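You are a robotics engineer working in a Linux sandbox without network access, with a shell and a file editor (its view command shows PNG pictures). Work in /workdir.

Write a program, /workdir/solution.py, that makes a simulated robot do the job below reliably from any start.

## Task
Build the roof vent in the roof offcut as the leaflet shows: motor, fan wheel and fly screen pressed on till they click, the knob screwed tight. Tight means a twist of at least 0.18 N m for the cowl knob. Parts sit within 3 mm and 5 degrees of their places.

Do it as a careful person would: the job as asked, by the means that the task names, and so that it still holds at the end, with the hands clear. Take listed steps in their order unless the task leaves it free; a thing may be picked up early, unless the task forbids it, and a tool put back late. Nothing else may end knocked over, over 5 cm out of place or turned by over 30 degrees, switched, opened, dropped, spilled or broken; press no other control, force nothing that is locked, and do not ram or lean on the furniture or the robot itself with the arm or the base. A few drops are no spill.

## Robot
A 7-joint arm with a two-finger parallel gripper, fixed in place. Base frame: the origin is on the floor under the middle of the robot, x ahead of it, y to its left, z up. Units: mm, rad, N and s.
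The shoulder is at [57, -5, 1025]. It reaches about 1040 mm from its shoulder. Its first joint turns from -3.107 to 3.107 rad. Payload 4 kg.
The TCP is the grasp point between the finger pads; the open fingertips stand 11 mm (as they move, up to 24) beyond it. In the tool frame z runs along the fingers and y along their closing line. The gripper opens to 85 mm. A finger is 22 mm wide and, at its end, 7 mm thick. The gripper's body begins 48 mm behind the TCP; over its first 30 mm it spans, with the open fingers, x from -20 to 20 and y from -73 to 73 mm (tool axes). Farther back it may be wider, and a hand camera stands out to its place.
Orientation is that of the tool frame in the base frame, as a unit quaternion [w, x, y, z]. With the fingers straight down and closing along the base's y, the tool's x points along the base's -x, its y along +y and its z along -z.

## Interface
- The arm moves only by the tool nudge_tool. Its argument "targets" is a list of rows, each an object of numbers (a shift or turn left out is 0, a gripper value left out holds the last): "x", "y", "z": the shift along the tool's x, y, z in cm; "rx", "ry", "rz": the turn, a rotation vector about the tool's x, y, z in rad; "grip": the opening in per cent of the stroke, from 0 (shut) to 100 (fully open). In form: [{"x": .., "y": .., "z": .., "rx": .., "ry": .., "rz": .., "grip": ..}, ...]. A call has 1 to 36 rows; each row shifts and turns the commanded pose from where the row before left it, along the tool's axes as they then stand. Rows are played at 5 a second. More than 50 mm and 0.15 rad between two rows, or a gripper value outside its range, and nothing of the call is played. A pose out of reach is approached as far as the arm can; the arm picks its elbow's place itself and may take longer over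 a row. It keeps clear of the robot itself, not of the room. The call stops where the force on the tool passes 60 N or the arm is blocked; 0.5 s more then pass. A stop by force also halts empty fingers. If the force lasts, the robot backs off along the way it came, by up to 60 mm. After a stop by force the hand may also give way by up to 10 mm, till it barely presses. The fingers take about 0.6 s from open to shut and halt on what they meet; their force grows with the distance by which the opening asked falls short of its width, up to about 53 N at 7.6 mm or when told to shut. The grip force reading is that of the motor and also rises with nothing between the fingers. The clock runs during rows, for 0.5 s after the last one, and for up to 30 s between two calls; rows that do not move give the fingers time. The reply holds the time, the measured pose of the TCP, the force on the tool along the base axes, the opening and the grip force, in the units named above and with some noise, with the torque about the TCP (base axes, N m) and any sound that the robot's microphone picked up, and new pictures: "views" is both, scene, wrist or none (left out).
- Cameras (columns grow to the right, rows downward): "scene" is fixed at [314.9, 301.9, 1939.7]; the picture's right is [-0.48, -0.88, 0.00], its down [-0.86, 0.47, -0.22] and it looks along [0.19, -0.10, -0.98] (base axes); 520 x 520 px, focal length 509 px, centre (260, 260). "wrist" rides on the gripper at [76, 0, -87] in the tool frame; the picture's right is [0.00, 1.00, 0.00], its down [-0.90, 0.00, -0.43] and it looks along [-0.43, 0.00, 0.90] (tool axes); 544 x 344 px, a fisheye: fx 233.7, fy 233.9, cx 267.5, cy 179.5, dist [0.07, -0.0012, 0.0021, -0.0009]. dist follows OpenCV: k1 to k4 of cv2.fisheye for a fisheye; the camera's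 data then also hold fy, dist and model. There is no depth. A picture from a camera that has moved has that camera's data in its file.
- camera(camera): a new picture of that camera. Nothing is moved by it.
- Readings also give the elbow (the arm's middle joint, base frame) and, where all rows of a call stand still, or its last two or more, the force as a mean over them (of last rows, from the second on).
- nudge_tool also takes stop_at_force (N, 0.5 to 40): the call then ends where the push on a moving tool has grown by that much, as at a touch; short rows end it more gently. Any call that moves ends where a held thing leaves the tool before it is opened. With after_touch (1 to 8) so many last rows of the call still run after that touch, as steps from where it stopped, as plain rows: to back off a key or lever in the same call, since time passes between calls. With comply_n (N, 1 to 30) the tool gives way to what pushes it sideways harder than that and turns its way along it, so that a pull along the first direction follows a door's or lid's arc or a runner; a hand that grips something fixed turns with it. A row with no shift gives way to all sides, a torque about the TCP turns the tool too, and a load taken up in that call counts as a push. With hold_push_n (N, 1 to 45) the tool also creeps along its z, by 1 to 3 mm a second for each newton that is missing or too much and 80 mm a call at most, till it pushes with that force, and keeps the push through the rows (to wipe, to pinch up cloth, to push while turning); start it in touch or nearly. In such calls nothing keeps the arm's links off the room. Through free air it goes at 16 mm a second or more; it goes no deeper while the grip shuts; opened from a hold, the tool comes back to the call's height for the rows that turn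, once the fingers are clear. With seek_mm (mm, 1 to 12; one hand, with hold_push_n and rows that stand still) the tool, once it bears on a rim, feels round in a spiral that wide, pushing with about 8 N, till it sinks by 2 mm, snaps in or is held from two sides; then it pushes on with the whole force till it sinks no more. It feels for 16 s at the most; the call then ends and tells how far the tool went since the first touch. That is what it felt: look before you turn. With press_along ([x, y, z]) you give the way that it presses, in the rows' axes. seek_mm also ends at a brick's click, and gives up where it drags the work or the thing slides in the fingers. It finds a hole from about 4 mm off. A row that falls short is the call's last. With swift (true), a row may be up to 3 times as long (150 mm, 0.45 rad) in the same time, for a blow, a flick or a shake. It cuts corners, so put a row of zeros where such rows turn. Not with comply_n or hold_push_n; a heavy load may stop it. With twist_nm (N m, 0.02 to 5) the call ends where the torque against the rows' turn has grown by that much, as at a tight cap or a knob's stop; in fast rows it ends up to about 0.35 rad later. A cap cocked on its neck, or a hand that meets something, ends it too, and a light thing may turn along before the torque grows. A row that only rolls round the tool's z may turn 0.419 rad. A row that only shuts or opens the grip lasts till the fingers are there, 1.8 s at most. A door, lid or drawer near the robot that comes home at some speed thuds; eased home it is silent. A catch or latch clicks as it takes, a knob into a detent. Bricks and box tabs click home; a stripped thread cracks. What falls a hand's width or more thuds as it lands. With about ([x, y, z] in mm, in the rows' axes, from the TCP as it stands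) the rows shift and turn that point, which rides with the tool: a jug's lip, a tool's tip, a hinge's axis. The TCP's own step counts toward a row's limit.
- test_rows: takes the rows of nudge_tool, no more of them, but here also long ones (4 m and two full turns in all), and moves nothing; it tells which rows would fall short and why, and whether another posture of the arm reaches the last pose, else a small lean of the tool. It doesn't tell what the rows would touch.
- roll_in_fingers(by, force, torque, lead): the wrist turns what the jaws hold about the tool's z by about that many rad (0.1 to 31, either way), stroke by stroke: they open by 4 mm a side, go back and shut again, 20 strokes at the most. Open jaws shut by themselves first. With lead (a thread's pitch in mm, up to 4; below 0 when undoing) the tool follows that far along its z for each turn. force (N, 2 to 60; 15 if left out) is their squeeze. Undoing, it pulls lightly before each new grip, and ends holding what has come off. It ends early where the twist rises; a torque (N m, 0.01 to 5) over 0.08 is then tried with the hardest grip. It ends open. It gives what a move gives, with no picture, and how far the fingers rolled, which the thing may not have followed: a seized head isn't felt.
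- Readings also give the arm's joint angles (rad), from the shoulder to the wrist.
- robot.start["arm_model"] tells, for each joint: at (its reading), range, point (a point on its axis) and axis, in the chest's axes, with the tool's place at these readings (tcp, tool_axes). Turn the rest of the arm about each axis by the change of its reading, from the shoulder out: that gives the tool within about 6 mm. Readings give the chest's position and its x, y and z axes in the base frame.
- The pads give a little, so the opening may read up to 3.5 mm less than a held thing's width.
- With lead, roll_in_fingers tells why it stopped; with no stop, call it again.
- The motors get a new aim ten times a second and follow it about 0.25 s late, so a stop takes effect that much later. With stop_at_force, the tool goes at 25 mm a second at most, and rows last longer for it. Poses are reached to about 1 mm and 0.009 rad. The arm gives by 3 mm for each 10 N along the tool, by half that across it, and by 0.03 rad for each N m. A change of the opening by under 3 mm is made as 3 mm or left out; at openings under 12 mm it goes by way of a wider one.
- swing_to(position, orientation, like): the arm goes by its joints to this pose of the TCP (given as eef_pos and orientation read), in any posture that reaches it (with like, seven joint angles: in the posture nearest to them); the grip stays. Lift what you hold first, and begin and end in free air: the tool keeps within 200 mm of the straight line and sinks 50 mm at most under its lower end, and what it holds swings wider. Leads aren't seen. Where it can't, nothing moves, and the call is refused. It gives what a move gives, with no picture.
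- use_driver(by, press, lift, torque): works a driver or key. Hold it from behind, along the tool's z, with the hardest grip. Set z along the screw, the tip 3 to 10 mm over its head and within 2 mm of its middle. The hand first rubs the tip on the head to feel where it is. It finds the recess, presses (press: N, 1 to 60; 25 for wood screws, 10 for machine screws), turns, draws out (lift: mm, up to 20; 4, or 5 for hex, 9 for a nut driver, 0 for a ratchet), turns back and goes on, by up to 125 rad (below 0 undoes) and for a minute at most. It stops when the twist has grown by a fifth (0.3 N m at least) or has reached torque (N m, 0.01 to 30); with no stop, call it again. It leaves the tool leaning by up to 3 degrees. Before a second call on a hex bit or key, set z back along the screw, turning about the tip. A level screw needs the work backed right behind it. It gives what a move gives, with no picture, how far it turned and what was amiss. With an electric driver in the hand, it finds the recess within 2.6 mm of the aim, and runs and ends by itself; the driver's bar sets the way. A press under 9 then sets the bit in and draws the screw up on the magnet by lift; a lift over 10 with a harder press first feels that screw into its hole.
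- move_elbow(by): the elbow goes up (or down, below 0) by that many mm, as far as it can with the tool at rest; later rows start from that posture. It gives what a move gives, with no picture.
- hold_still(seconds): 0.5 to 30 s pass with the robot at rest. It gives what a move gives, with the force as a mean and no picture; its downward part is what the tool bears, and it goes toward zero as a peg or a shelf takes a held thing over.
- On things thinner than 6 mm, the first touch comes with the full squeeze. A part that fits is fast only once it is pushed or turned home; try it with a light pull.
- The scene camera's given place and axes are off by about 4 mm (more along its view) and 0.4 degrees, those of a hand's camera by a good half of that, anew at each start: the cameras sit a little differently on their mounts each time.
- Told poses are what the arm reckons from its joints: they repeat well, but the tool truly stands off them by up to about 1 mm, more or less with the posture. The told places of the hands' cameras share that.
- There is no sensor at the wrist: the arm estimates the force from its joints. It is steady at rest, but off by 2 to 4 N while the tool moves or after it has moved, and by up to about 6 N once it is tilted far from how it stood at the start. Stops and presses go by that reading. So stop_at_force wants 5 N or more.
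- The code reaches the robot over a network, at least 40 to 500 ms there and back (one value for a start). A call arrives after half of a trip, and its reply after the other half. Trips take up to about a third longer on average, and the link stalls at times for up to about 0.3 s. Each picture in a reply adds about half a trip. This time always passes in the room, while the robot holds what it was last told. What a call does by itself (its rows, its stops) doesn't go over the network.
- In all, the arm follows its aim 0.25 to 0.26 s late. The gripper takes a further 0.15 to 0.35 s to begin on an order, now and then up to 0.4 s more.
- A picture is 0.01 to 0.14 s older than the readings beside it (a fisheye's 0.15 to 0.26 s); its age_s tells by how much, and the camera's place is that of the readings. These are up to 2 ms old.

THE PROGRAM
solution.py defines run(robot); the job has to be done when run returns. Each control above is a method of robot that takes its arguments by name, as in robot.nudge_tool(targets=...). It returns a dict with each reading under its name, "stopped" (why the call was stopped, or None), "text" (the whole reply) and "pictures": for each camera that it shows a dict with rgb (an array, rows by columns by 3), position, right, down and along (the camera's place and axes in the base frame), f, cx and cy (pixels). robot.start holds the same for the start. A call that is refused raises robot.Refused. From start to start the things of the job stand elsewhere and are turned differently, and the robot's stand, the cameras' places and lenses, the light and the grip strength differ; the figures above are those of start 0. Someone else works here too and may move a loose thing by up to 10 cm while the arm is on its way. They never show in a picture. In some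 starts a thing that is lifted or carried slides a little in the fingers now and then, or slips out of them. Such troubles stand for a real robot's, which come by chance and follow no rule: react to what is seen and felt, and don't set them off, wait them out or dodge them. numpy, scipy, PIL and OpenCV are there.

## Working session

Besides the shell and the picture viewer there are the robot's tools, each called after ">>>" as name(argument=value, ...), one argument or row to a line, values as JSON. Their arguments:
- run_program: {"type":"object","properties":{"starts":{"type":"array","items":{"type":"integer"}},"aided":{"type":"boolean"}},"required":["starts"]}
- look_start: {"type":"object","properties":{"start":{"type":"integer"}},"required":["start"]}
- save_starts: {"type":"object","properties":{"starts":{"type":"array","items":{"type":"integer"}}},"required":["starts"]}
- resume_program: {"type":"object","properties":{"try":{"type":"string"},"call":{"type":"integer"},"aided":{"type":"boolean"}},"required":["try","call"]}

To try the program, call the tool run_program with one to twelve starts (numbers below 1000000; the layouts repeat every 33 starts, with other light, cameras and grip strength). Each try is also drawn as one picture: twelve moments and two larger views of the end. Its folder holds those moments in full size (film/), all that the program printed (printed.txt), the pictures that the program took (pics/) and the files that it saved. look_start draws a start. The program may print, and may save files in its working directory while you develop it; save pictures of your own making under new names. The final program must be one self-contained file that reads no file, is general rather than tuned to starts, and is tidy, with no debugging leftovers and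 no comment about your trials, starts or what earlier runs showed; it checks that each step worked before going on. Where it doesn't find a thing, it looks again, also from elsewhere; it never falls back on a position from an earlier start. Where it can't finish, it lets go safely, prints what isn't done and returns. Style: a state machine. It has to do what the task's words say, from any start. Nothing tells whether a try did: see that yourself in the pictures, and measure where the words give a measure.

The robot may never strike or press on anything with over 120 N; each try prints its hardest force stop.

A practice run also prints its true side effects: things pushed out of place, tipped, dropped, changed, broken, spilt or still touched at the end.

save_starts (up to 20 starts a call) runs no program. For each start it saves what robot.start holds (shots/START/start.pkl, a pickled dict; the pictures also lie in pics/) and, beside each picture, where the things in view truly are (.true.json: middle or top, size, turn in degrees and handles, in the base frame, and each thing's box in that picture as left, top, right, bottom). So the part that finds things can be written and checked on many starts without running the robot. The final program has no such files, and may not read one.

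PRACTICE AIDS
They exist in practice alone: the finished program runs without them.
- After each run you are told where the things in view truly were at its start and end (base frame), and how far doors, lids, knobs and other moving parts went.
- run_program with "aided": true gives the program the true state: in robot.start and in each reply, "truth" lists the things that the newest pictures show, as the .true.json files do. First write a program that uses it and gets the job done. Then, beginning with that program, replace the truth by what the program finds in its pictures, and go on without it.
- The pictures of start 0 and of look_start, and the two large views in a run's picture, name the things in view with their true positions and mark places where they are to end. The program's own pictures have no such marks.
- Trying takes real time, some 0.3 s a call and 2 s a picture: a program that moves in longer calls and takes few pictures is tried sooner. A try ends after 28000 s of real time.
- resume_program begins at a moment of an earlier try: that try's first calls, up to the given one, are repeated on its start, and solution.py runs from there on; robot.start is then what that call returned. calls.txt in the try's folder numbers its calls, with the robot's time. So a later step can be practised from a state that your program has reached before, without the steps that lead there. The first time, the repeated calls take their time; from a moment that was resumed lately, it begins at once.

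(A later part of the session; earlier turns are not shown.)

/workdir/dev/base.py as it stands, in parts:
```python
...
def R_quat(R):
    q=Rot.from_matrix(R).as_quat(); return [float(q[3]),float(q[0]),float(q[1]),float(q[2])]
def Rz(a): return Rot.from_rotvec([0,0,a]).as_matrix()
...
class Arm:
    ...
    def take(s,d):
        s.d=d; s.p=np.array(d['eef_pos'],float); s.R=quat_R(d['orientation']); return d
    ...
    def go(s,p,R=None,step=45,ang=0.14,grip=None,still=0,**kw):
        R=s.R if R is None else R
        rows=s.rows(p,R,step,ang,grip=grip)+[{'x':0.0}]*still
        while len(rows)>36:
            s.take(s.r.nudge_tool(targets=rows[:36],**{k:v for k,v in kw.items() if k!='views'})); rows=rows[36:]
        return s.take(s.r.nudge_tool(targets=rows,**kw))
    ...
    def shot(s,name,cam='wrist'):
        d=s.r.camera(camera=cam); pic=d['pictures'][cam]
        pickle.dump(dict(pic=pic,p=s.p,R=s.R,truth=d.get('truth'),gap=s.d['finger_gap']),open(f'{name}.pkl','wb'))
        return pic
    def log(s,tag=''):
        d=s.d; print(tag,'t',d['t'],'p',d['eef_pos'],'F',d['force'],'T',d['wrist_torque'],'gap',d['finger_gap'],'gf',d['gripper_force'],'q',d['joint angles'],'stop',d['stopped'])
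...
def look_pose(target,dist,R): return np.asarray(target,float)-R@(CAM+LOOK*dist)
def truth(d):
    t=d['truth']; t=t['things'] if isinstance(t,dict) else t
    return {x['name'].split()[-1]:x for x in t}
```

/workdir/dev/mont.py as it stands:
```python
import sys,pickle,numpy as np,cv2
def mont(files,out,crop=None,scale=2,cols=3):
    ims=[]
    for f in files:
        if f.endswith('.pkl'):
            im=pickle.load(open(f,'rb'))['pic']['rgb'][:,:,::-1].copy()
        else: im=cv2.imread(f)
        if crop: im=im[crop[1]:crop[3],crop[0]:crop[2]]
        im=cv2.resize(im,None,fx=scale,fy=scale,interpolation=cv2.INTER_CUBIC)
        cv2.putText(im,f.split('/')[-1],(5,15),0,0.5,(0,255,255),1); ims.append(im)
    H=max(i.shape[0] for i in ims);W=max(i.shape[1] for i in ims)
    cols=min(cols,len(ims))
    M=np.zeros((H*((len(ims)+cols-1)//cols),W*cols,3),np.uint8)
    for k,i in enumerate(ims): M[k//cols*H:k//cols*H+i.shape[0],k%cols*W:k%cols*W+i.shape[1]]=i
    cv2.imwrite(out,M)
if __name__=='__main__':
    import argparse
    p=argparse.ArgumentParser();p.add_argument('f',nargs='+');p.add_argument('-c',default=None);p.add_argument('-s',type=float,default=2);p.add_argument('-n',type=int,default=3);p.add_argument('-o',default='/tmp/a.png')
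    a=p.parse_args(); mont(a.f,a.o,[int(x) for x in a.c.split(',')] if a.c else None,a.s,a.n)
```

View /tmp/a.png

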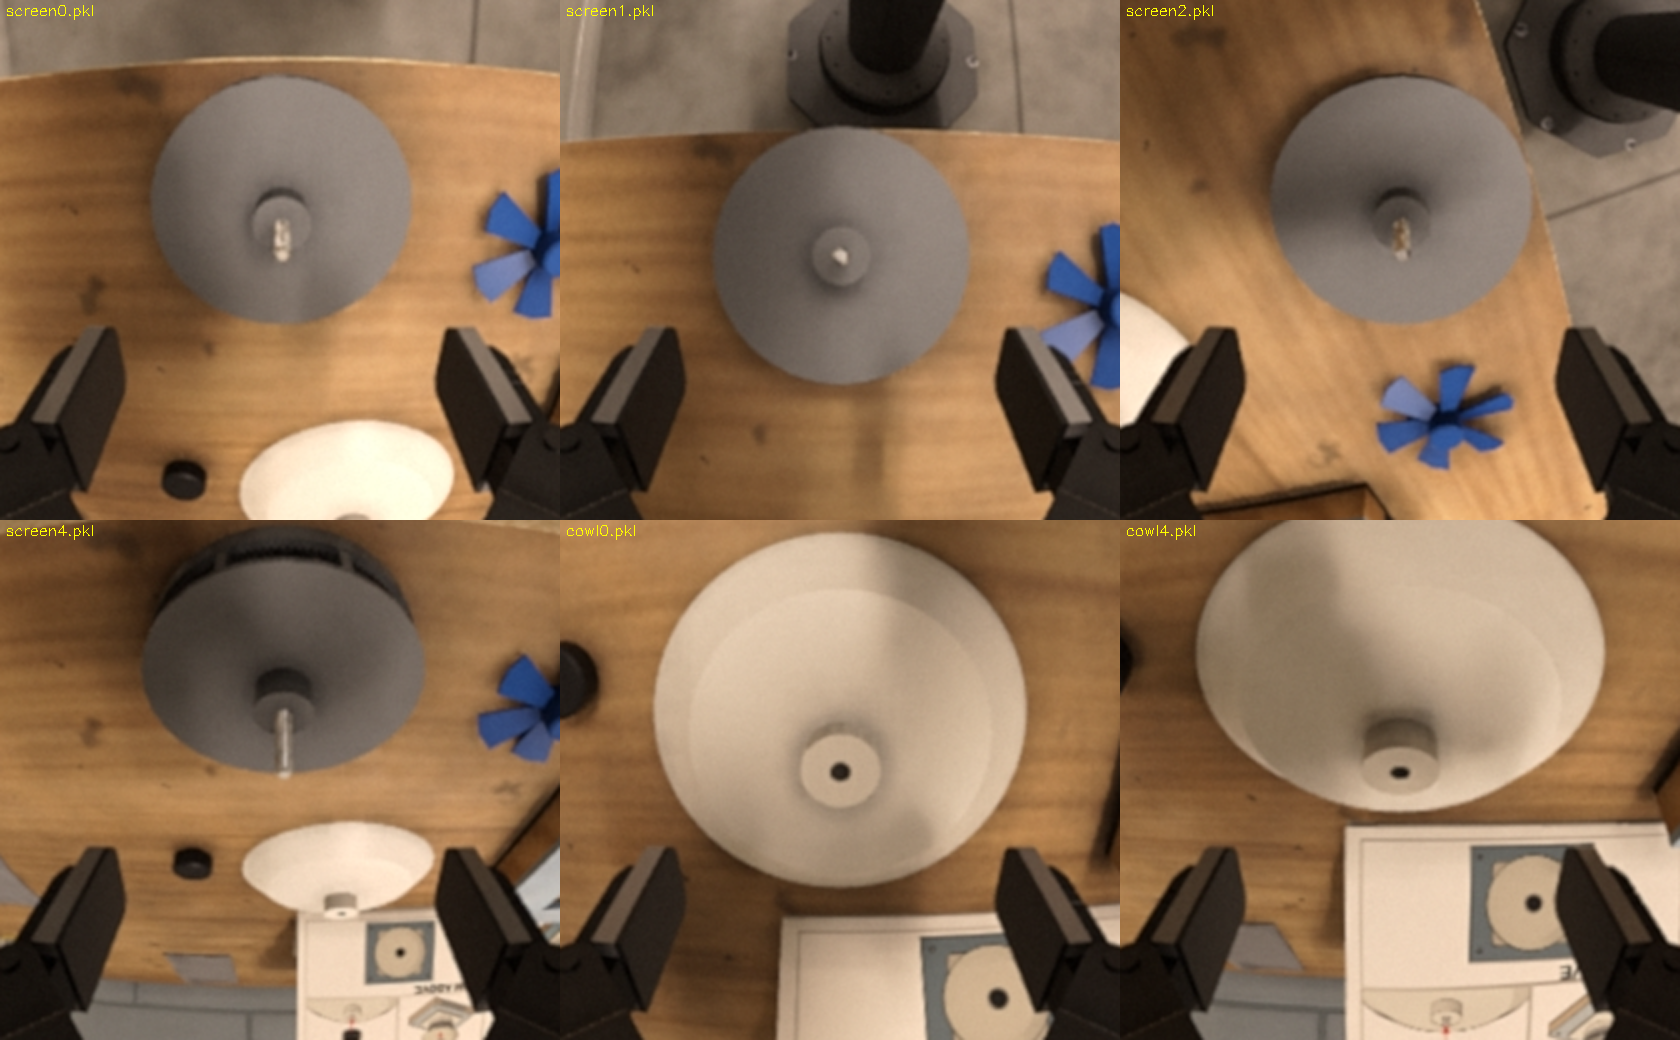

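View /tmp/b.png

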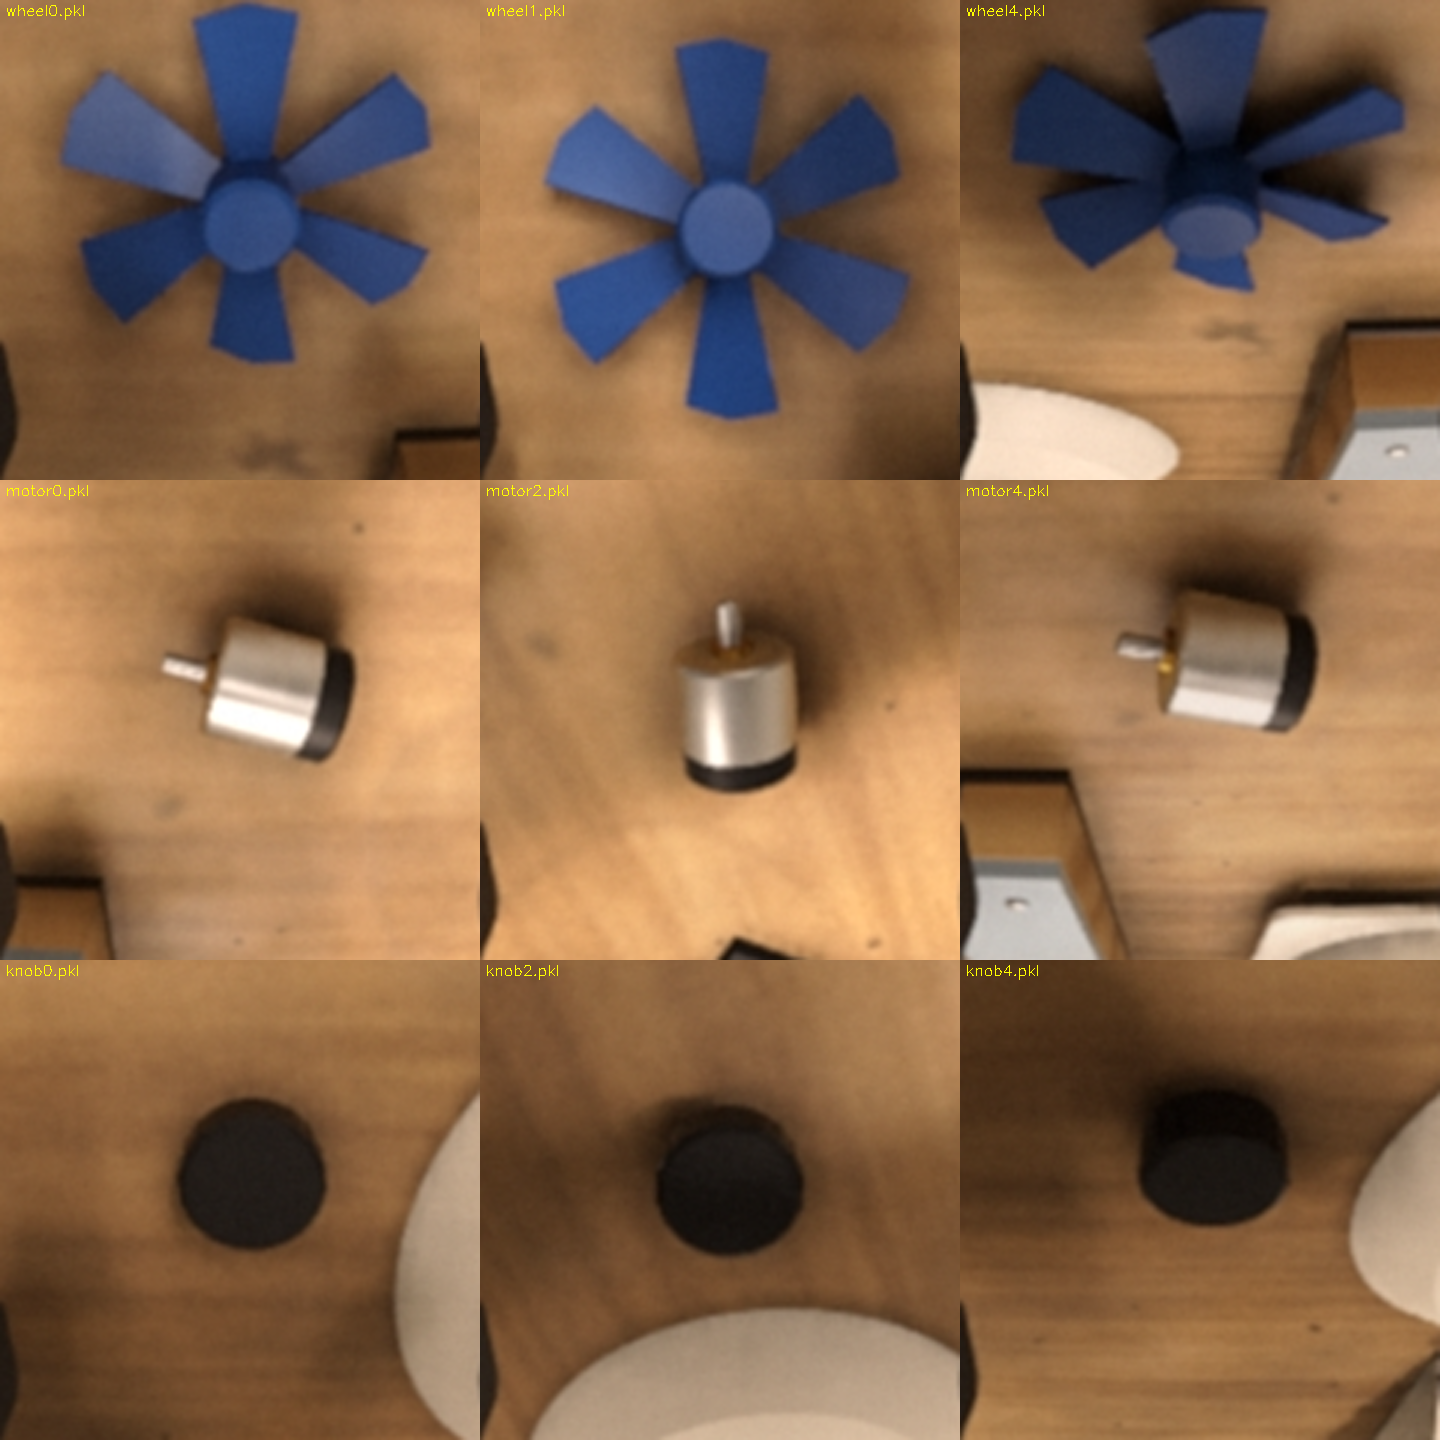

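```bash
cd /workdir; R=runs/003_start0; python3 dev/mont.py $R/offcut[024].pkl $R/body[24].pkl $R/seal2.pkl -s 1.5 -n 2
```

```text
(no output)
```

View /tmp/a.png

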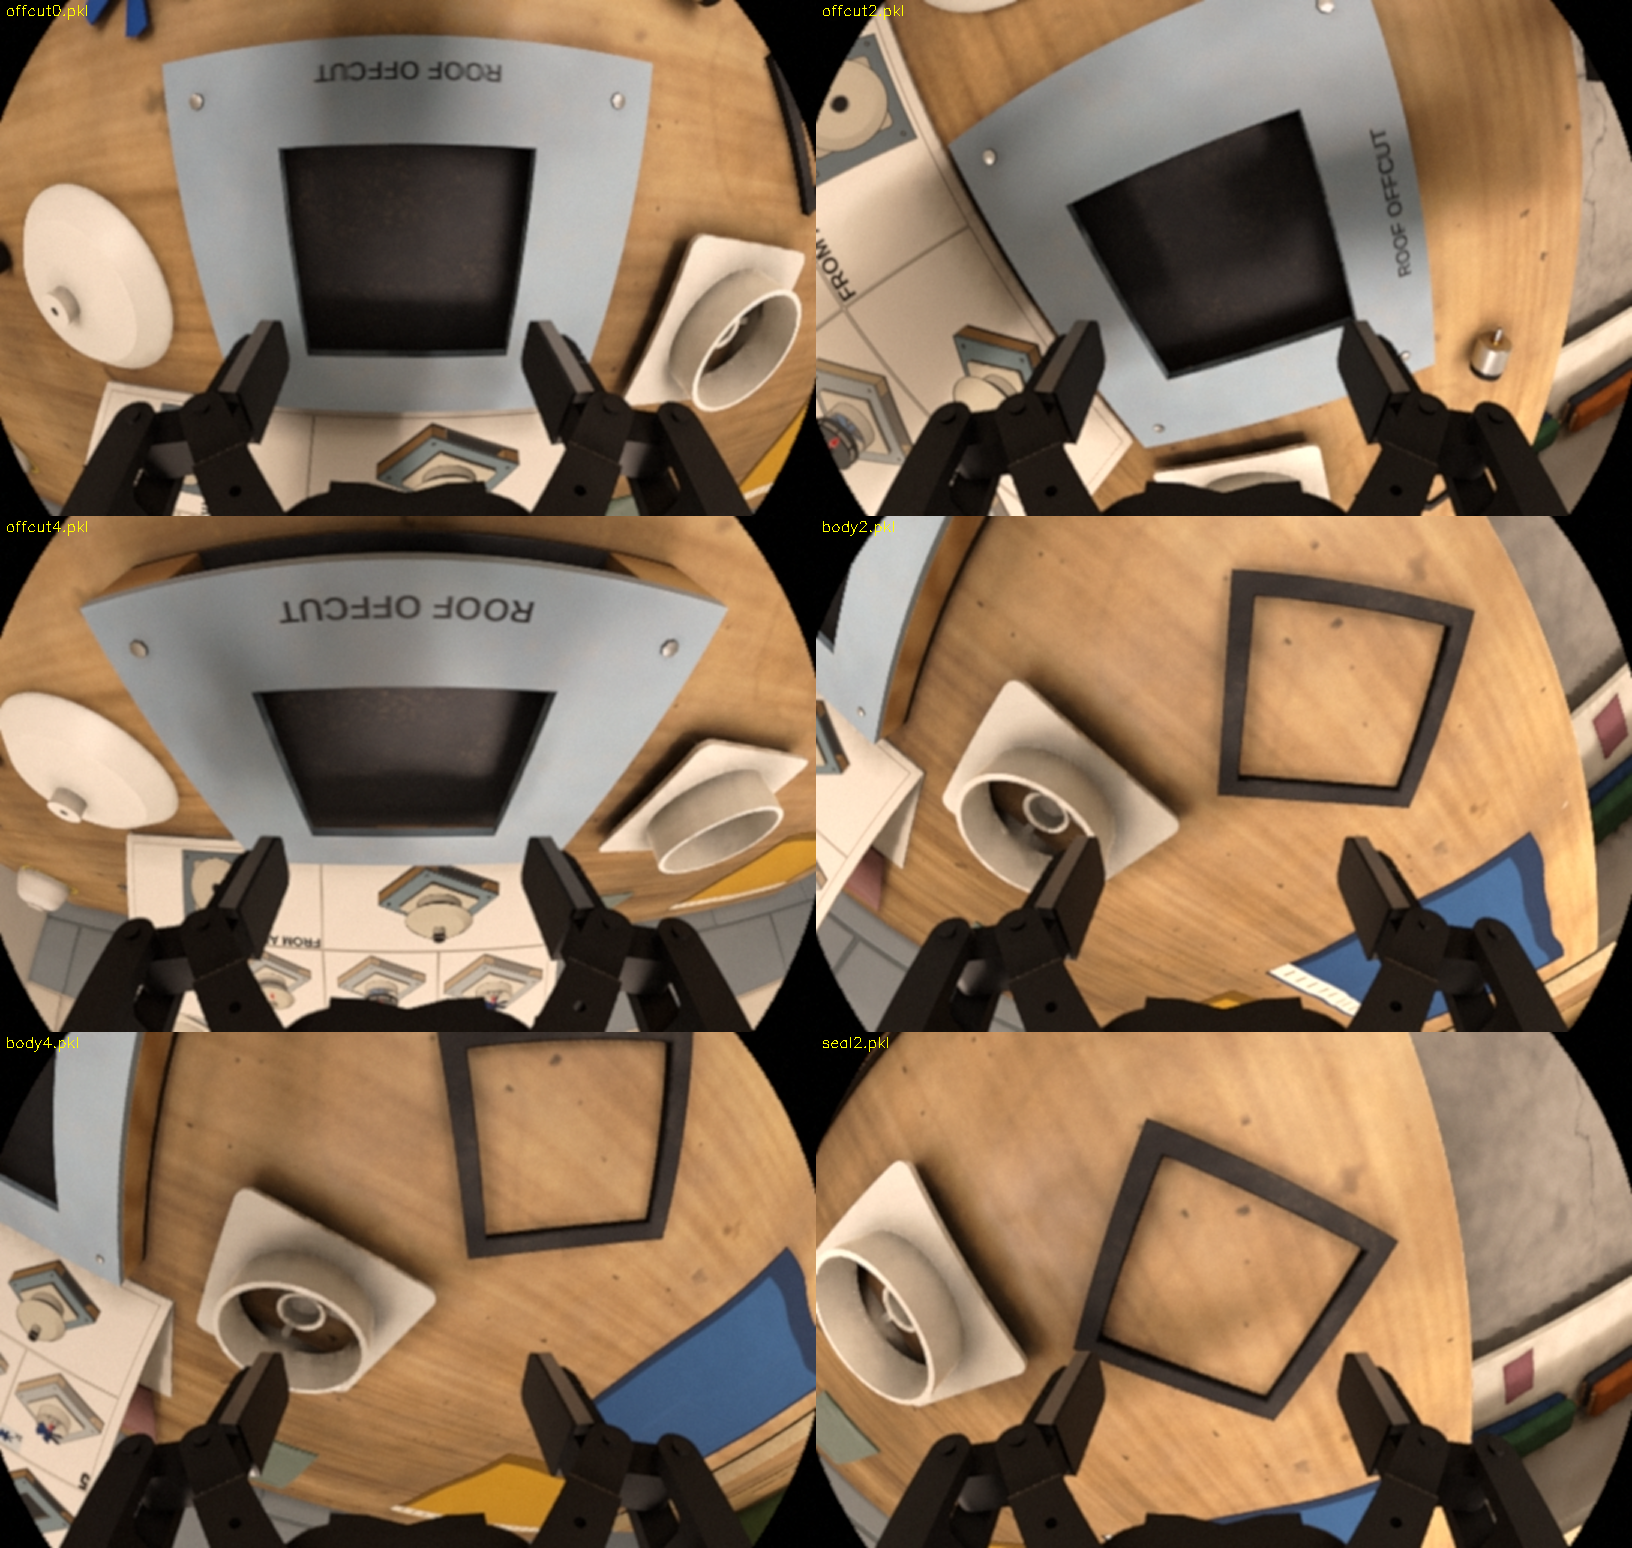

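```bash
cd /workdir; cat >> dev/base.py <<'EOF'

from scipy.optimize import least_squares
class Kin:
    def __init__(s,start):
        m=start['arm_model']; s.at=np.array(m['at']); s.rng=np.array(m['range']); c=np.array(start['chest position'])
        A=np.array(start['chest axes']).T
        s.pt=np.array(m['point'])@A.T+c; s.ax=np.array(m['axis'])@A.T; s.ax/=np.linalg.norm(s.ax,axis=1)[:,None]
        s.tcp=A@np.array(m['tcp'])+c; s.R=A@np.array(m['tool_axes']).T
    def fk(s,q,full=False):
        Rs=Rot.from_rotvec(s.ax*(np.asarray(q)-s.at)[:,None]).as_matrix(); R=np.eye(3); t=np.zeros(3); P=[];A=[]
        for i in range(7):
            P.append(R@s.pt[i]+t); A.append(R@s.ax[i])
            t=t+R@(s.pt[i]-Rs[i]@s.pt[i]); R=R@Rs[i]
        return (R@s.tcp+t,R@s.R,np.array(P),np.array(A)) if full else (R@s.tcp+t,R@s.R)
    def ik(s,p,R,seed=None):
        w=p-R[:,2]*309.5; az=math.atan2(w[1],w[0]-60)
        best=None
        for q7 in ([0,-2,2] if seed is None else [None]):
          for q5 in ([0] if seed is not None else [0,1.2,-1.2]):
            q0=np.array([az,0.7,0,1.2,q5,1.2,q7]) if seed is None else np.clip(seed,s.rng[:,0]+.03,s.rng[:,1]-.03)
            def f(q):
                a,B=s.fk(q); return np.r_[a-p,200*Rot.from_matrix(B@R.T).as_rotvec(),0.5*q[2],0.05*q[4]]
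            r=least_squares(f,q0,bounds=(s.rng[:,0]+.02,s.rng[:,1]-.02),max_nfev=60)
            if best is None or r.cost<best.cost: best=r
        return best.x,np.linalg.norm(best.fun[:6])
def azim(p): return math.atan2(p[1],p[0]-60)
def pose(az,lean=0.0,spin=math.pi):
    """fingers lean by `lean` toward azimuth az; spin pi: the camera on the far side."""
    return Rz(az)@Rot.from_rotvec([0,-lean,0]).as_matrix()@Rz(spin)@np.diag([-1.,1,-1])
def swing(a,K,p,R):
    q,e=K.ik(np.array(p,float),R)
    if e>3: print('ik err',e,p)
    return a.take(a.r.swing_to(position=[float(x) for x in p],orientation=R_quat(R),like=[float(x) for x in q]))
EOF
cat > /tmp/t.py <<'EOF'
exec(open('dev/base.py').read())
d=pickle.load(open('shots/0/start.pkl','rb')); K=Kin(d)
p,R,P,A=K.fk(np.zeros(7),True); np.set_printoptions(precision=2,suppress=True); print(p,R,P,A,sep='\n')
print(K.fk([0.698, 1.119, 1.415, 0.803, -1.136, 1.775, -1.831]))
for r in (300,400,600,700,750,800,850,900,950):
    out=[]
    for lean in (-0.8,-0.6,-0.4,0,0.2,0.4,0.6,0.8,1.0):
        q,e=K.ik(np.array([60+r,0,890.]),pose(0,lean),np.array([0,.7,0,1.2,0,1.2,0])); out.append(f'{lean}:{e:.0f}/{q[3]:.2f}/{q[5]:.2f}')
    print(r,*out)
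EOF
time python3 /tmp/t.py
```

```text
[  59.83    1.18 2069.42]
[[-1. -0.  0.]
 [ 0. -1. -0.]
 [ 0. -0.  1.]]
[[  59.9    -0.1   896.4 ]
 [  59.91   -5.42 1024.8 ]
 [  59.92  -11.89 1235.22]
 [  59.88   -5.46 1445.52]
 [  59.87    0.93 1653.99]
 [  59.86    1.06 1759.92]
 [  59.81    1.21 1927.42]]
[[ 0.  0.  1.]
 [ 0.  1.  0.]
 [-0.  0. -1.]
 [-0.  1.  0.]
 [-0.  0. -1.]
 [ 0.  1.  0.]
 [-0.  0. -1.]]
(array([666.28, 203.98, 951.3 ]), array([[-0.37, -0.93, -0.  ],
       [-0.93,  0.37, -0.  ],
       [ 0.  , -0.  , -1.  ]]))
300 -0.8:0/1.56/1.60 -0.6:0/1.70/1.41 -0.4:0/1.85/1.21 0:0/2.18/0.74 0.2:0/2.35/0.54 0.4:4/2.51/0.51 0.6:37/2.51/0.44 0.8:70/2.51/0.34 1.0:104/2.51/0.22
400 -0.8:0/1.11/1.86 -0.6:0/1.31/1.61 -0.4:0/1.50/1.37 0:0/1.89/0.85 0.2:0/2.10/0.54 0.4:0/2.29/0.21 0.6:0/2.49/-0.19 0.8:26/2.51/-1.02 1.0:59/2.51/-1.08
600 -0.8:72/0.38/2.02 -0.6:38/0.32/2.02 -0.4:4/0.25/2.02 0:0/1.12/1.20 0.2:0/1.41/0.85 0.4:0/1.66/0.49 0.6:0/1.88/0.11 0.8:0/2.07/-0.29 1.0:0/2.22/-0.73
700 -0.8:124/0.07/2.02 -0.6:91/0.05/2.02 -0.4:58/0.05/1.99 0:0/0.39/1.59 0.2:0/0.92/1.10 0.4:0/1.25/0.69 0.6:0/1.52/0.30 0.8:0/1.73/-0.09 1.0:0/1.88/-0.49
750 -0.8:152/0.05/1.99 -0.6:119/0.05/1.93 -0.4:86/0.05/1.87 0:19/0.05/1.76 0.2:0/0.54/1.30 0.4:0/1.00/0.83 0.6:0/1.30/0.42 0.8:0/1.53/0.02 1.0:0/1.70/-0.38
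800 -0.8:179/0.05/1.87 -0.6:146/0.05/1.81 -0.4:113/0.05/1.75 0:46/0.05/1.63 0.2:12/0.05/1.57 0.4:0/0.66/1.01 0.6:0/1.06/0.55 0.8:0/1.32/0.14 1.0:0/1.51/-0.26
850 -0.8:206/0.05/1.75 -0.6:173/0.05/1.69 -0.4:139/0.05/1.63 0:72/0.05/1.51 0.2:39/0.05/1.45 0.4:5/0.05/1.37 0.6:0/0.74/0.72 0.8:0/1.08/0.27 1.0:0/1.29/-0.13
900 -0.8:233/0.05/1.62 -0.6:199/0.05/1.56 -0.4:166/0.05/1.50 0:99/0.05/1.38 0.2:66/0.05/1.31 0.4:33/0.05/1.24 0.6:0/0.05/1.11 0.8:0/0.77/0.45 1.0:0/1.04/0.02
950 -0.8:260/0.05/1.50 -0.6:226/0.05/1.44 -0.4:193/0.05/1.38 0:127/0.05/1.25 0.2:94/0.05/1.18 0.4:61/0.05/1.10 0.6:29/0.05/1.02 0.8:0/0.17/0.78 1.0:0/0.71/0.21
real	0m6.397s
user	0m6.289s
sys	0m0.119s
```

```bash
cd /workdir; cat > dev/ex2.py <<'EOF'
def run(robot):
    a=Arm(robot); K=Kin(robot.start); T=truth(robot.start)
    a.go([a.p[0],a.p[1],1200])
    swing(a,K,[500,100,1150],pose(0.2,0.3)); a.log('sw')
    # leaflet
    for i,(y,z) in enumerate([(260,1030),(130,1030),(10,1030),(260,950),(130,950),(10,950)]):
        R=pose(0,1.45); x=805+(z-850)*0.52
        p=look_pose([x,y,z],165,R); p[2]=max(p[2],985)
        a.go(p,R,still=2); a.log(f'leaf{i} {p.round()}'); a.shot(f'leaf{i}')
    a.go([560,100,1100],pose(0.2,0.6))
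    c=np.array(T['body']['centre'],float); az=azim(c)
    a.go([600,380,1080],pose(az,0.6))
    for i,(lean,da,dist) in enumerate([(0.44,0,170),(0.7,0,160),(1.0,0,170),(1.3,0,190),(0.9,0.6,170),(0.9,-0.6,170)]):
        R=pose(az+da,lean); p=look_pose([c[0],c[1],895],dist,R); p[2]=max(p[2],935)
        a.go(p,R,still=2); a.log(f'body{i} {p.round()}'); a.shot(f'body{i}')
    a.go([600,380,1050],pose(az,0.6))
    c=np.array(T['screen']['centre'],float)
    a.go([450,0,1080],pose(0,0))
    for i,(lean,dist) in enumerate([(0,170),(-0.4,170),(-0.7,180)]):
        R=pose(0,lean); p=look_pose([c[0],c[1],890],dist,R); p[2]=max(p[2],940)
        a.go(p,R,still=2); a.log(f'screen{i} {p.round()}'); a.shot(f'screen{i}')
    a.go([450,0,1080],pose(0,0))
    c=np.array(T['wheel']['centre'],float)
    for i,(lean,dist) in enumerate([(0,125),(-0.4,125),(-0.7,135)]):
        R=pose(0,lean); p=look_pose([c[0],c[1],862],dist,R); p[2]=max(p[2],895)
        a.go(p,R,still=2); a.log(f'wheel{i} {p.round()}'); a.shot(f'wheel{i}')
    a.go([450,0,1080],pose(0,0))
EOF
cat dev/base.py dev/ex2.py > solution.py
```

```text
(no output)
```

>>> run_program(
  starts=[0],
  aided=true,
)

```text
start 0: the program ran to its end; ended at 66 s after 44 calls; force stops 0; side effects: none; picture: runs/004_start0/film.png
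truly, at the start (base frame, mm): square seal middle [538.0, 534.0, 854.0], turned -139.0 degrees; vent body middle [730.0, 446.0, 876.0], turned -4.0 degrees; vent cowl middle [700.0, -50.0, 870.0], turned -90.0 degrees; fan motor middle [500.0, 353.0, 864.0], turned -106.0 degrees; fan wheel middle [492.0, 48.0, 861.0], turned -179.0 degrees; fly screen middle [464.0, -100.0, 886.0], turned 158.0 degrees; cowl knob middle [670.0, -170.0, 859.0], turned 87.0 degrees
truly, at the end (base frame, mm): square seal middle [538.0, 534.0, 854.0], turned -139.0 degrees; vent body middle [730.0, 446.0, 876.0], turned -4.0 degrees; vent cowl middle [700.0, -50.0, 870.0], turned -90.0 degrees; fan motor middle [500.0, 353.0, 864.0], turned -106.0 degrees; fan wheel middle [492.0, 48.0, 861.0], turned -179.0 degrees; fly screen middle [464.0, -100.0, 886.0], turned 158.0 degrees; cowl knob middle [670.0, -170.0, 859.0], turned 87.0 degrees; roof offcut middle [665.0, 200.0, 870.0], turned -90.0 degrees
9, -1.07] stop None
leaf4 [795. 130. 985.] t 21.6 p [795.1, 129.7, 984.6] F [-4.0, 0.8, 2.2] T [0.05, 0.53, -0.22] gap 85.3 gf 0.0 q [0.993, 1.239, 1.223, 1.888, -0.014, -0.812, -1.105] stop None
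leaf5 [795.  10. 985.] t 23.5 p [794.6, 10.0, 984.8] F [-3.8, 0.9, 2.6] T [-0.02, 0.51, -0.27] gap 85.3 gf 0.0 q [0.738, 1.222, 1.218, 1.957, 0.126, -1.101, -1.136] stop None
body0 [704. 429. 954.] t 31.2 p [705.1, 428.6, 953.7] F [-1.7, -0.2, 0.5] T [-0.03, -0.12, 0.16] gap 85.3 gf 0.1 q [0.949, 1.089, 1.22, 0.845, 1.969, -1.251, -2.698] stop None
body1 [695. 423. 935.] t 33.0 p [693.9, 422.9, 935.3] F [-1.7, 1.1, 1.5] T [-0.17, -0.05, -0.16] gap 85.3 gf 0.1 q [1.114, 0.979, 1.105, 1.367, 1.719, -0.782, -2.253] stop None
body2 [682. 414. 935.] t 35.3 p [682.8, 414.1, 935.0] F [-2.1, 1.1, 2.1] T [0.02, 0.12, -0.23] gap 85.3 gf 0.2 q [1.199, 0.981, 1.082, 1.716, 0.925, -0.691, -1.477] stop None
body3 [664. 402. 935.] t 37.4 p [663.4, 402.1, 935.6] F [-3.2, 0.3, 1.7] T [0.08, 0.14, -0.26] gap 85.3 gf 0.1 q [1.288, 1.196, 1.175, 1.958, 0.281, -1.051, -1.159] stop None
body4 [710. 396. 935.] t 39.9 p [710.2, 395.6, 934.4] F [-1.2, 1.6, 0.6] T [-0.15, -0.08, -0.11] gap 85.3 gf 0.2 q [0.815, 1.141, 1.208, 1.302, 1.175, -1.424, -1.428] stop None
body5 [676. 447. 935.] t 44.7 p [676.7, 447.0, 934.8] F [-3.2, 0.0, -0.3] T [-0.03, -0.26, -0.04] gap 85.3 gf 0.0 q [1.028, 0.876, 0.298, 1.281, 0.897, 0.588, -1.58] stop None
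screen0 [ 461. -100.  956.] t 51.4 p [461.3, -101.4, 956.1] F [-0.2, -0.7, -0.4] T [0.32, 0.03, 0.16] gap 85.3 gf 0.1 q [-0.778, 0.449, -0.754, 1.726, 0.34, 1.105, -0.082] stop None
screen1 [ 487. -100.  952.] t 53.4 p [487.4, -98.8, 952.6] F [-0.5, -0.4, -1.4] T [0.09, 0.01, 0.06] gap 85.3 gf 0.0 q [-0.496, 0.764, -0.628, 1.251, 0.394, 1.656, -0.127] stop None
screen2 [ 514. -100.  947.] t 55.9 p [513.6, -100.0, 946.4] F [-0.2, -1.2, -1.9] T [0.35, 0.16, -0.01] gap 85.3 gf 0.1 q [-0.201, 1.011, -0.141, 0.782, 0.195, 2.056, 0.113] stop None
wheel0 [470.  48. 895.] t 60.1 p [469.5, 48.6, 895.1] F [-0.8, -0.4, 0.5] T [0.15, -0.12, 0.1] gap 85.3 gf 0.0 q [-0.063, 0.44, -0.239, 1.843, 0.124, 0.876, -0.241] stop None
wheel1 [482.  48. 895.] t 62.0 p [481.4, 47.6, 895.5] F [-0.2, -0.4, -1.0] T [0.24, -0.01, 0.1] gap 85.3 gf 0.0 q [-0.04, 0.728, -0.222, 1.396, 0.089, 1.428, -0.188] stop None
wheel2 [501.  48. 900.] t 63.9 p [500.4, 48.0, 899.5] F [0.0, -1.1, -1.0] T [0.32, 0.05, 0.08] gap 85.3 gf 0.0 q [-0.005, 0.998, -0.199, 0.972, 0.07, 1.874, -0.161] stop None
```

```bash
cd /workdir; R=runs/004_start0; python3 dev/mont.py $R/leaf[0235].pkl -s 2 -n 2 -c 60,0,480,344;  python3 dev/mont.py $R/body?.pkl -s 2 -n 3 -c 130,40,410,320 -o /tmp/b.png; head -3 $R/printed.txt
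```

```text
sw t 9.5 p [500.1, 100.4, 1149.7] F [-2.0, -0.6, 0.7] T [0.13, -0.2, 0.12] gap 85.3 gf 0.1 q [0.159, 0.112, -0.079, 1.45, 0.021, 1.281, -0.037] stop None
leaf0 [ 837.  260. 1033.] t 12.9 p [837.4, 258.9, 1033.3] F [-3.6, 0.5, 1.5] T [-0.04, 0.28, -0.17] gap 85.3 gf 0.0 q [1.119, 1.236, 1.281, 1.543, -0.038, -0.351, -1.115] stop None
leaf1 [ 837.  130. 1033.] t 15.0 p [836.5, 129.1, 1033.0] F [-2.7, 1.1, 1.0] T [0.04, 0.31, -0.18] gap 85.3 gf 0.0 q [0.93, 1.145, 1.23, 1.737, 0.115, -0.682, -1.126] stop None
```

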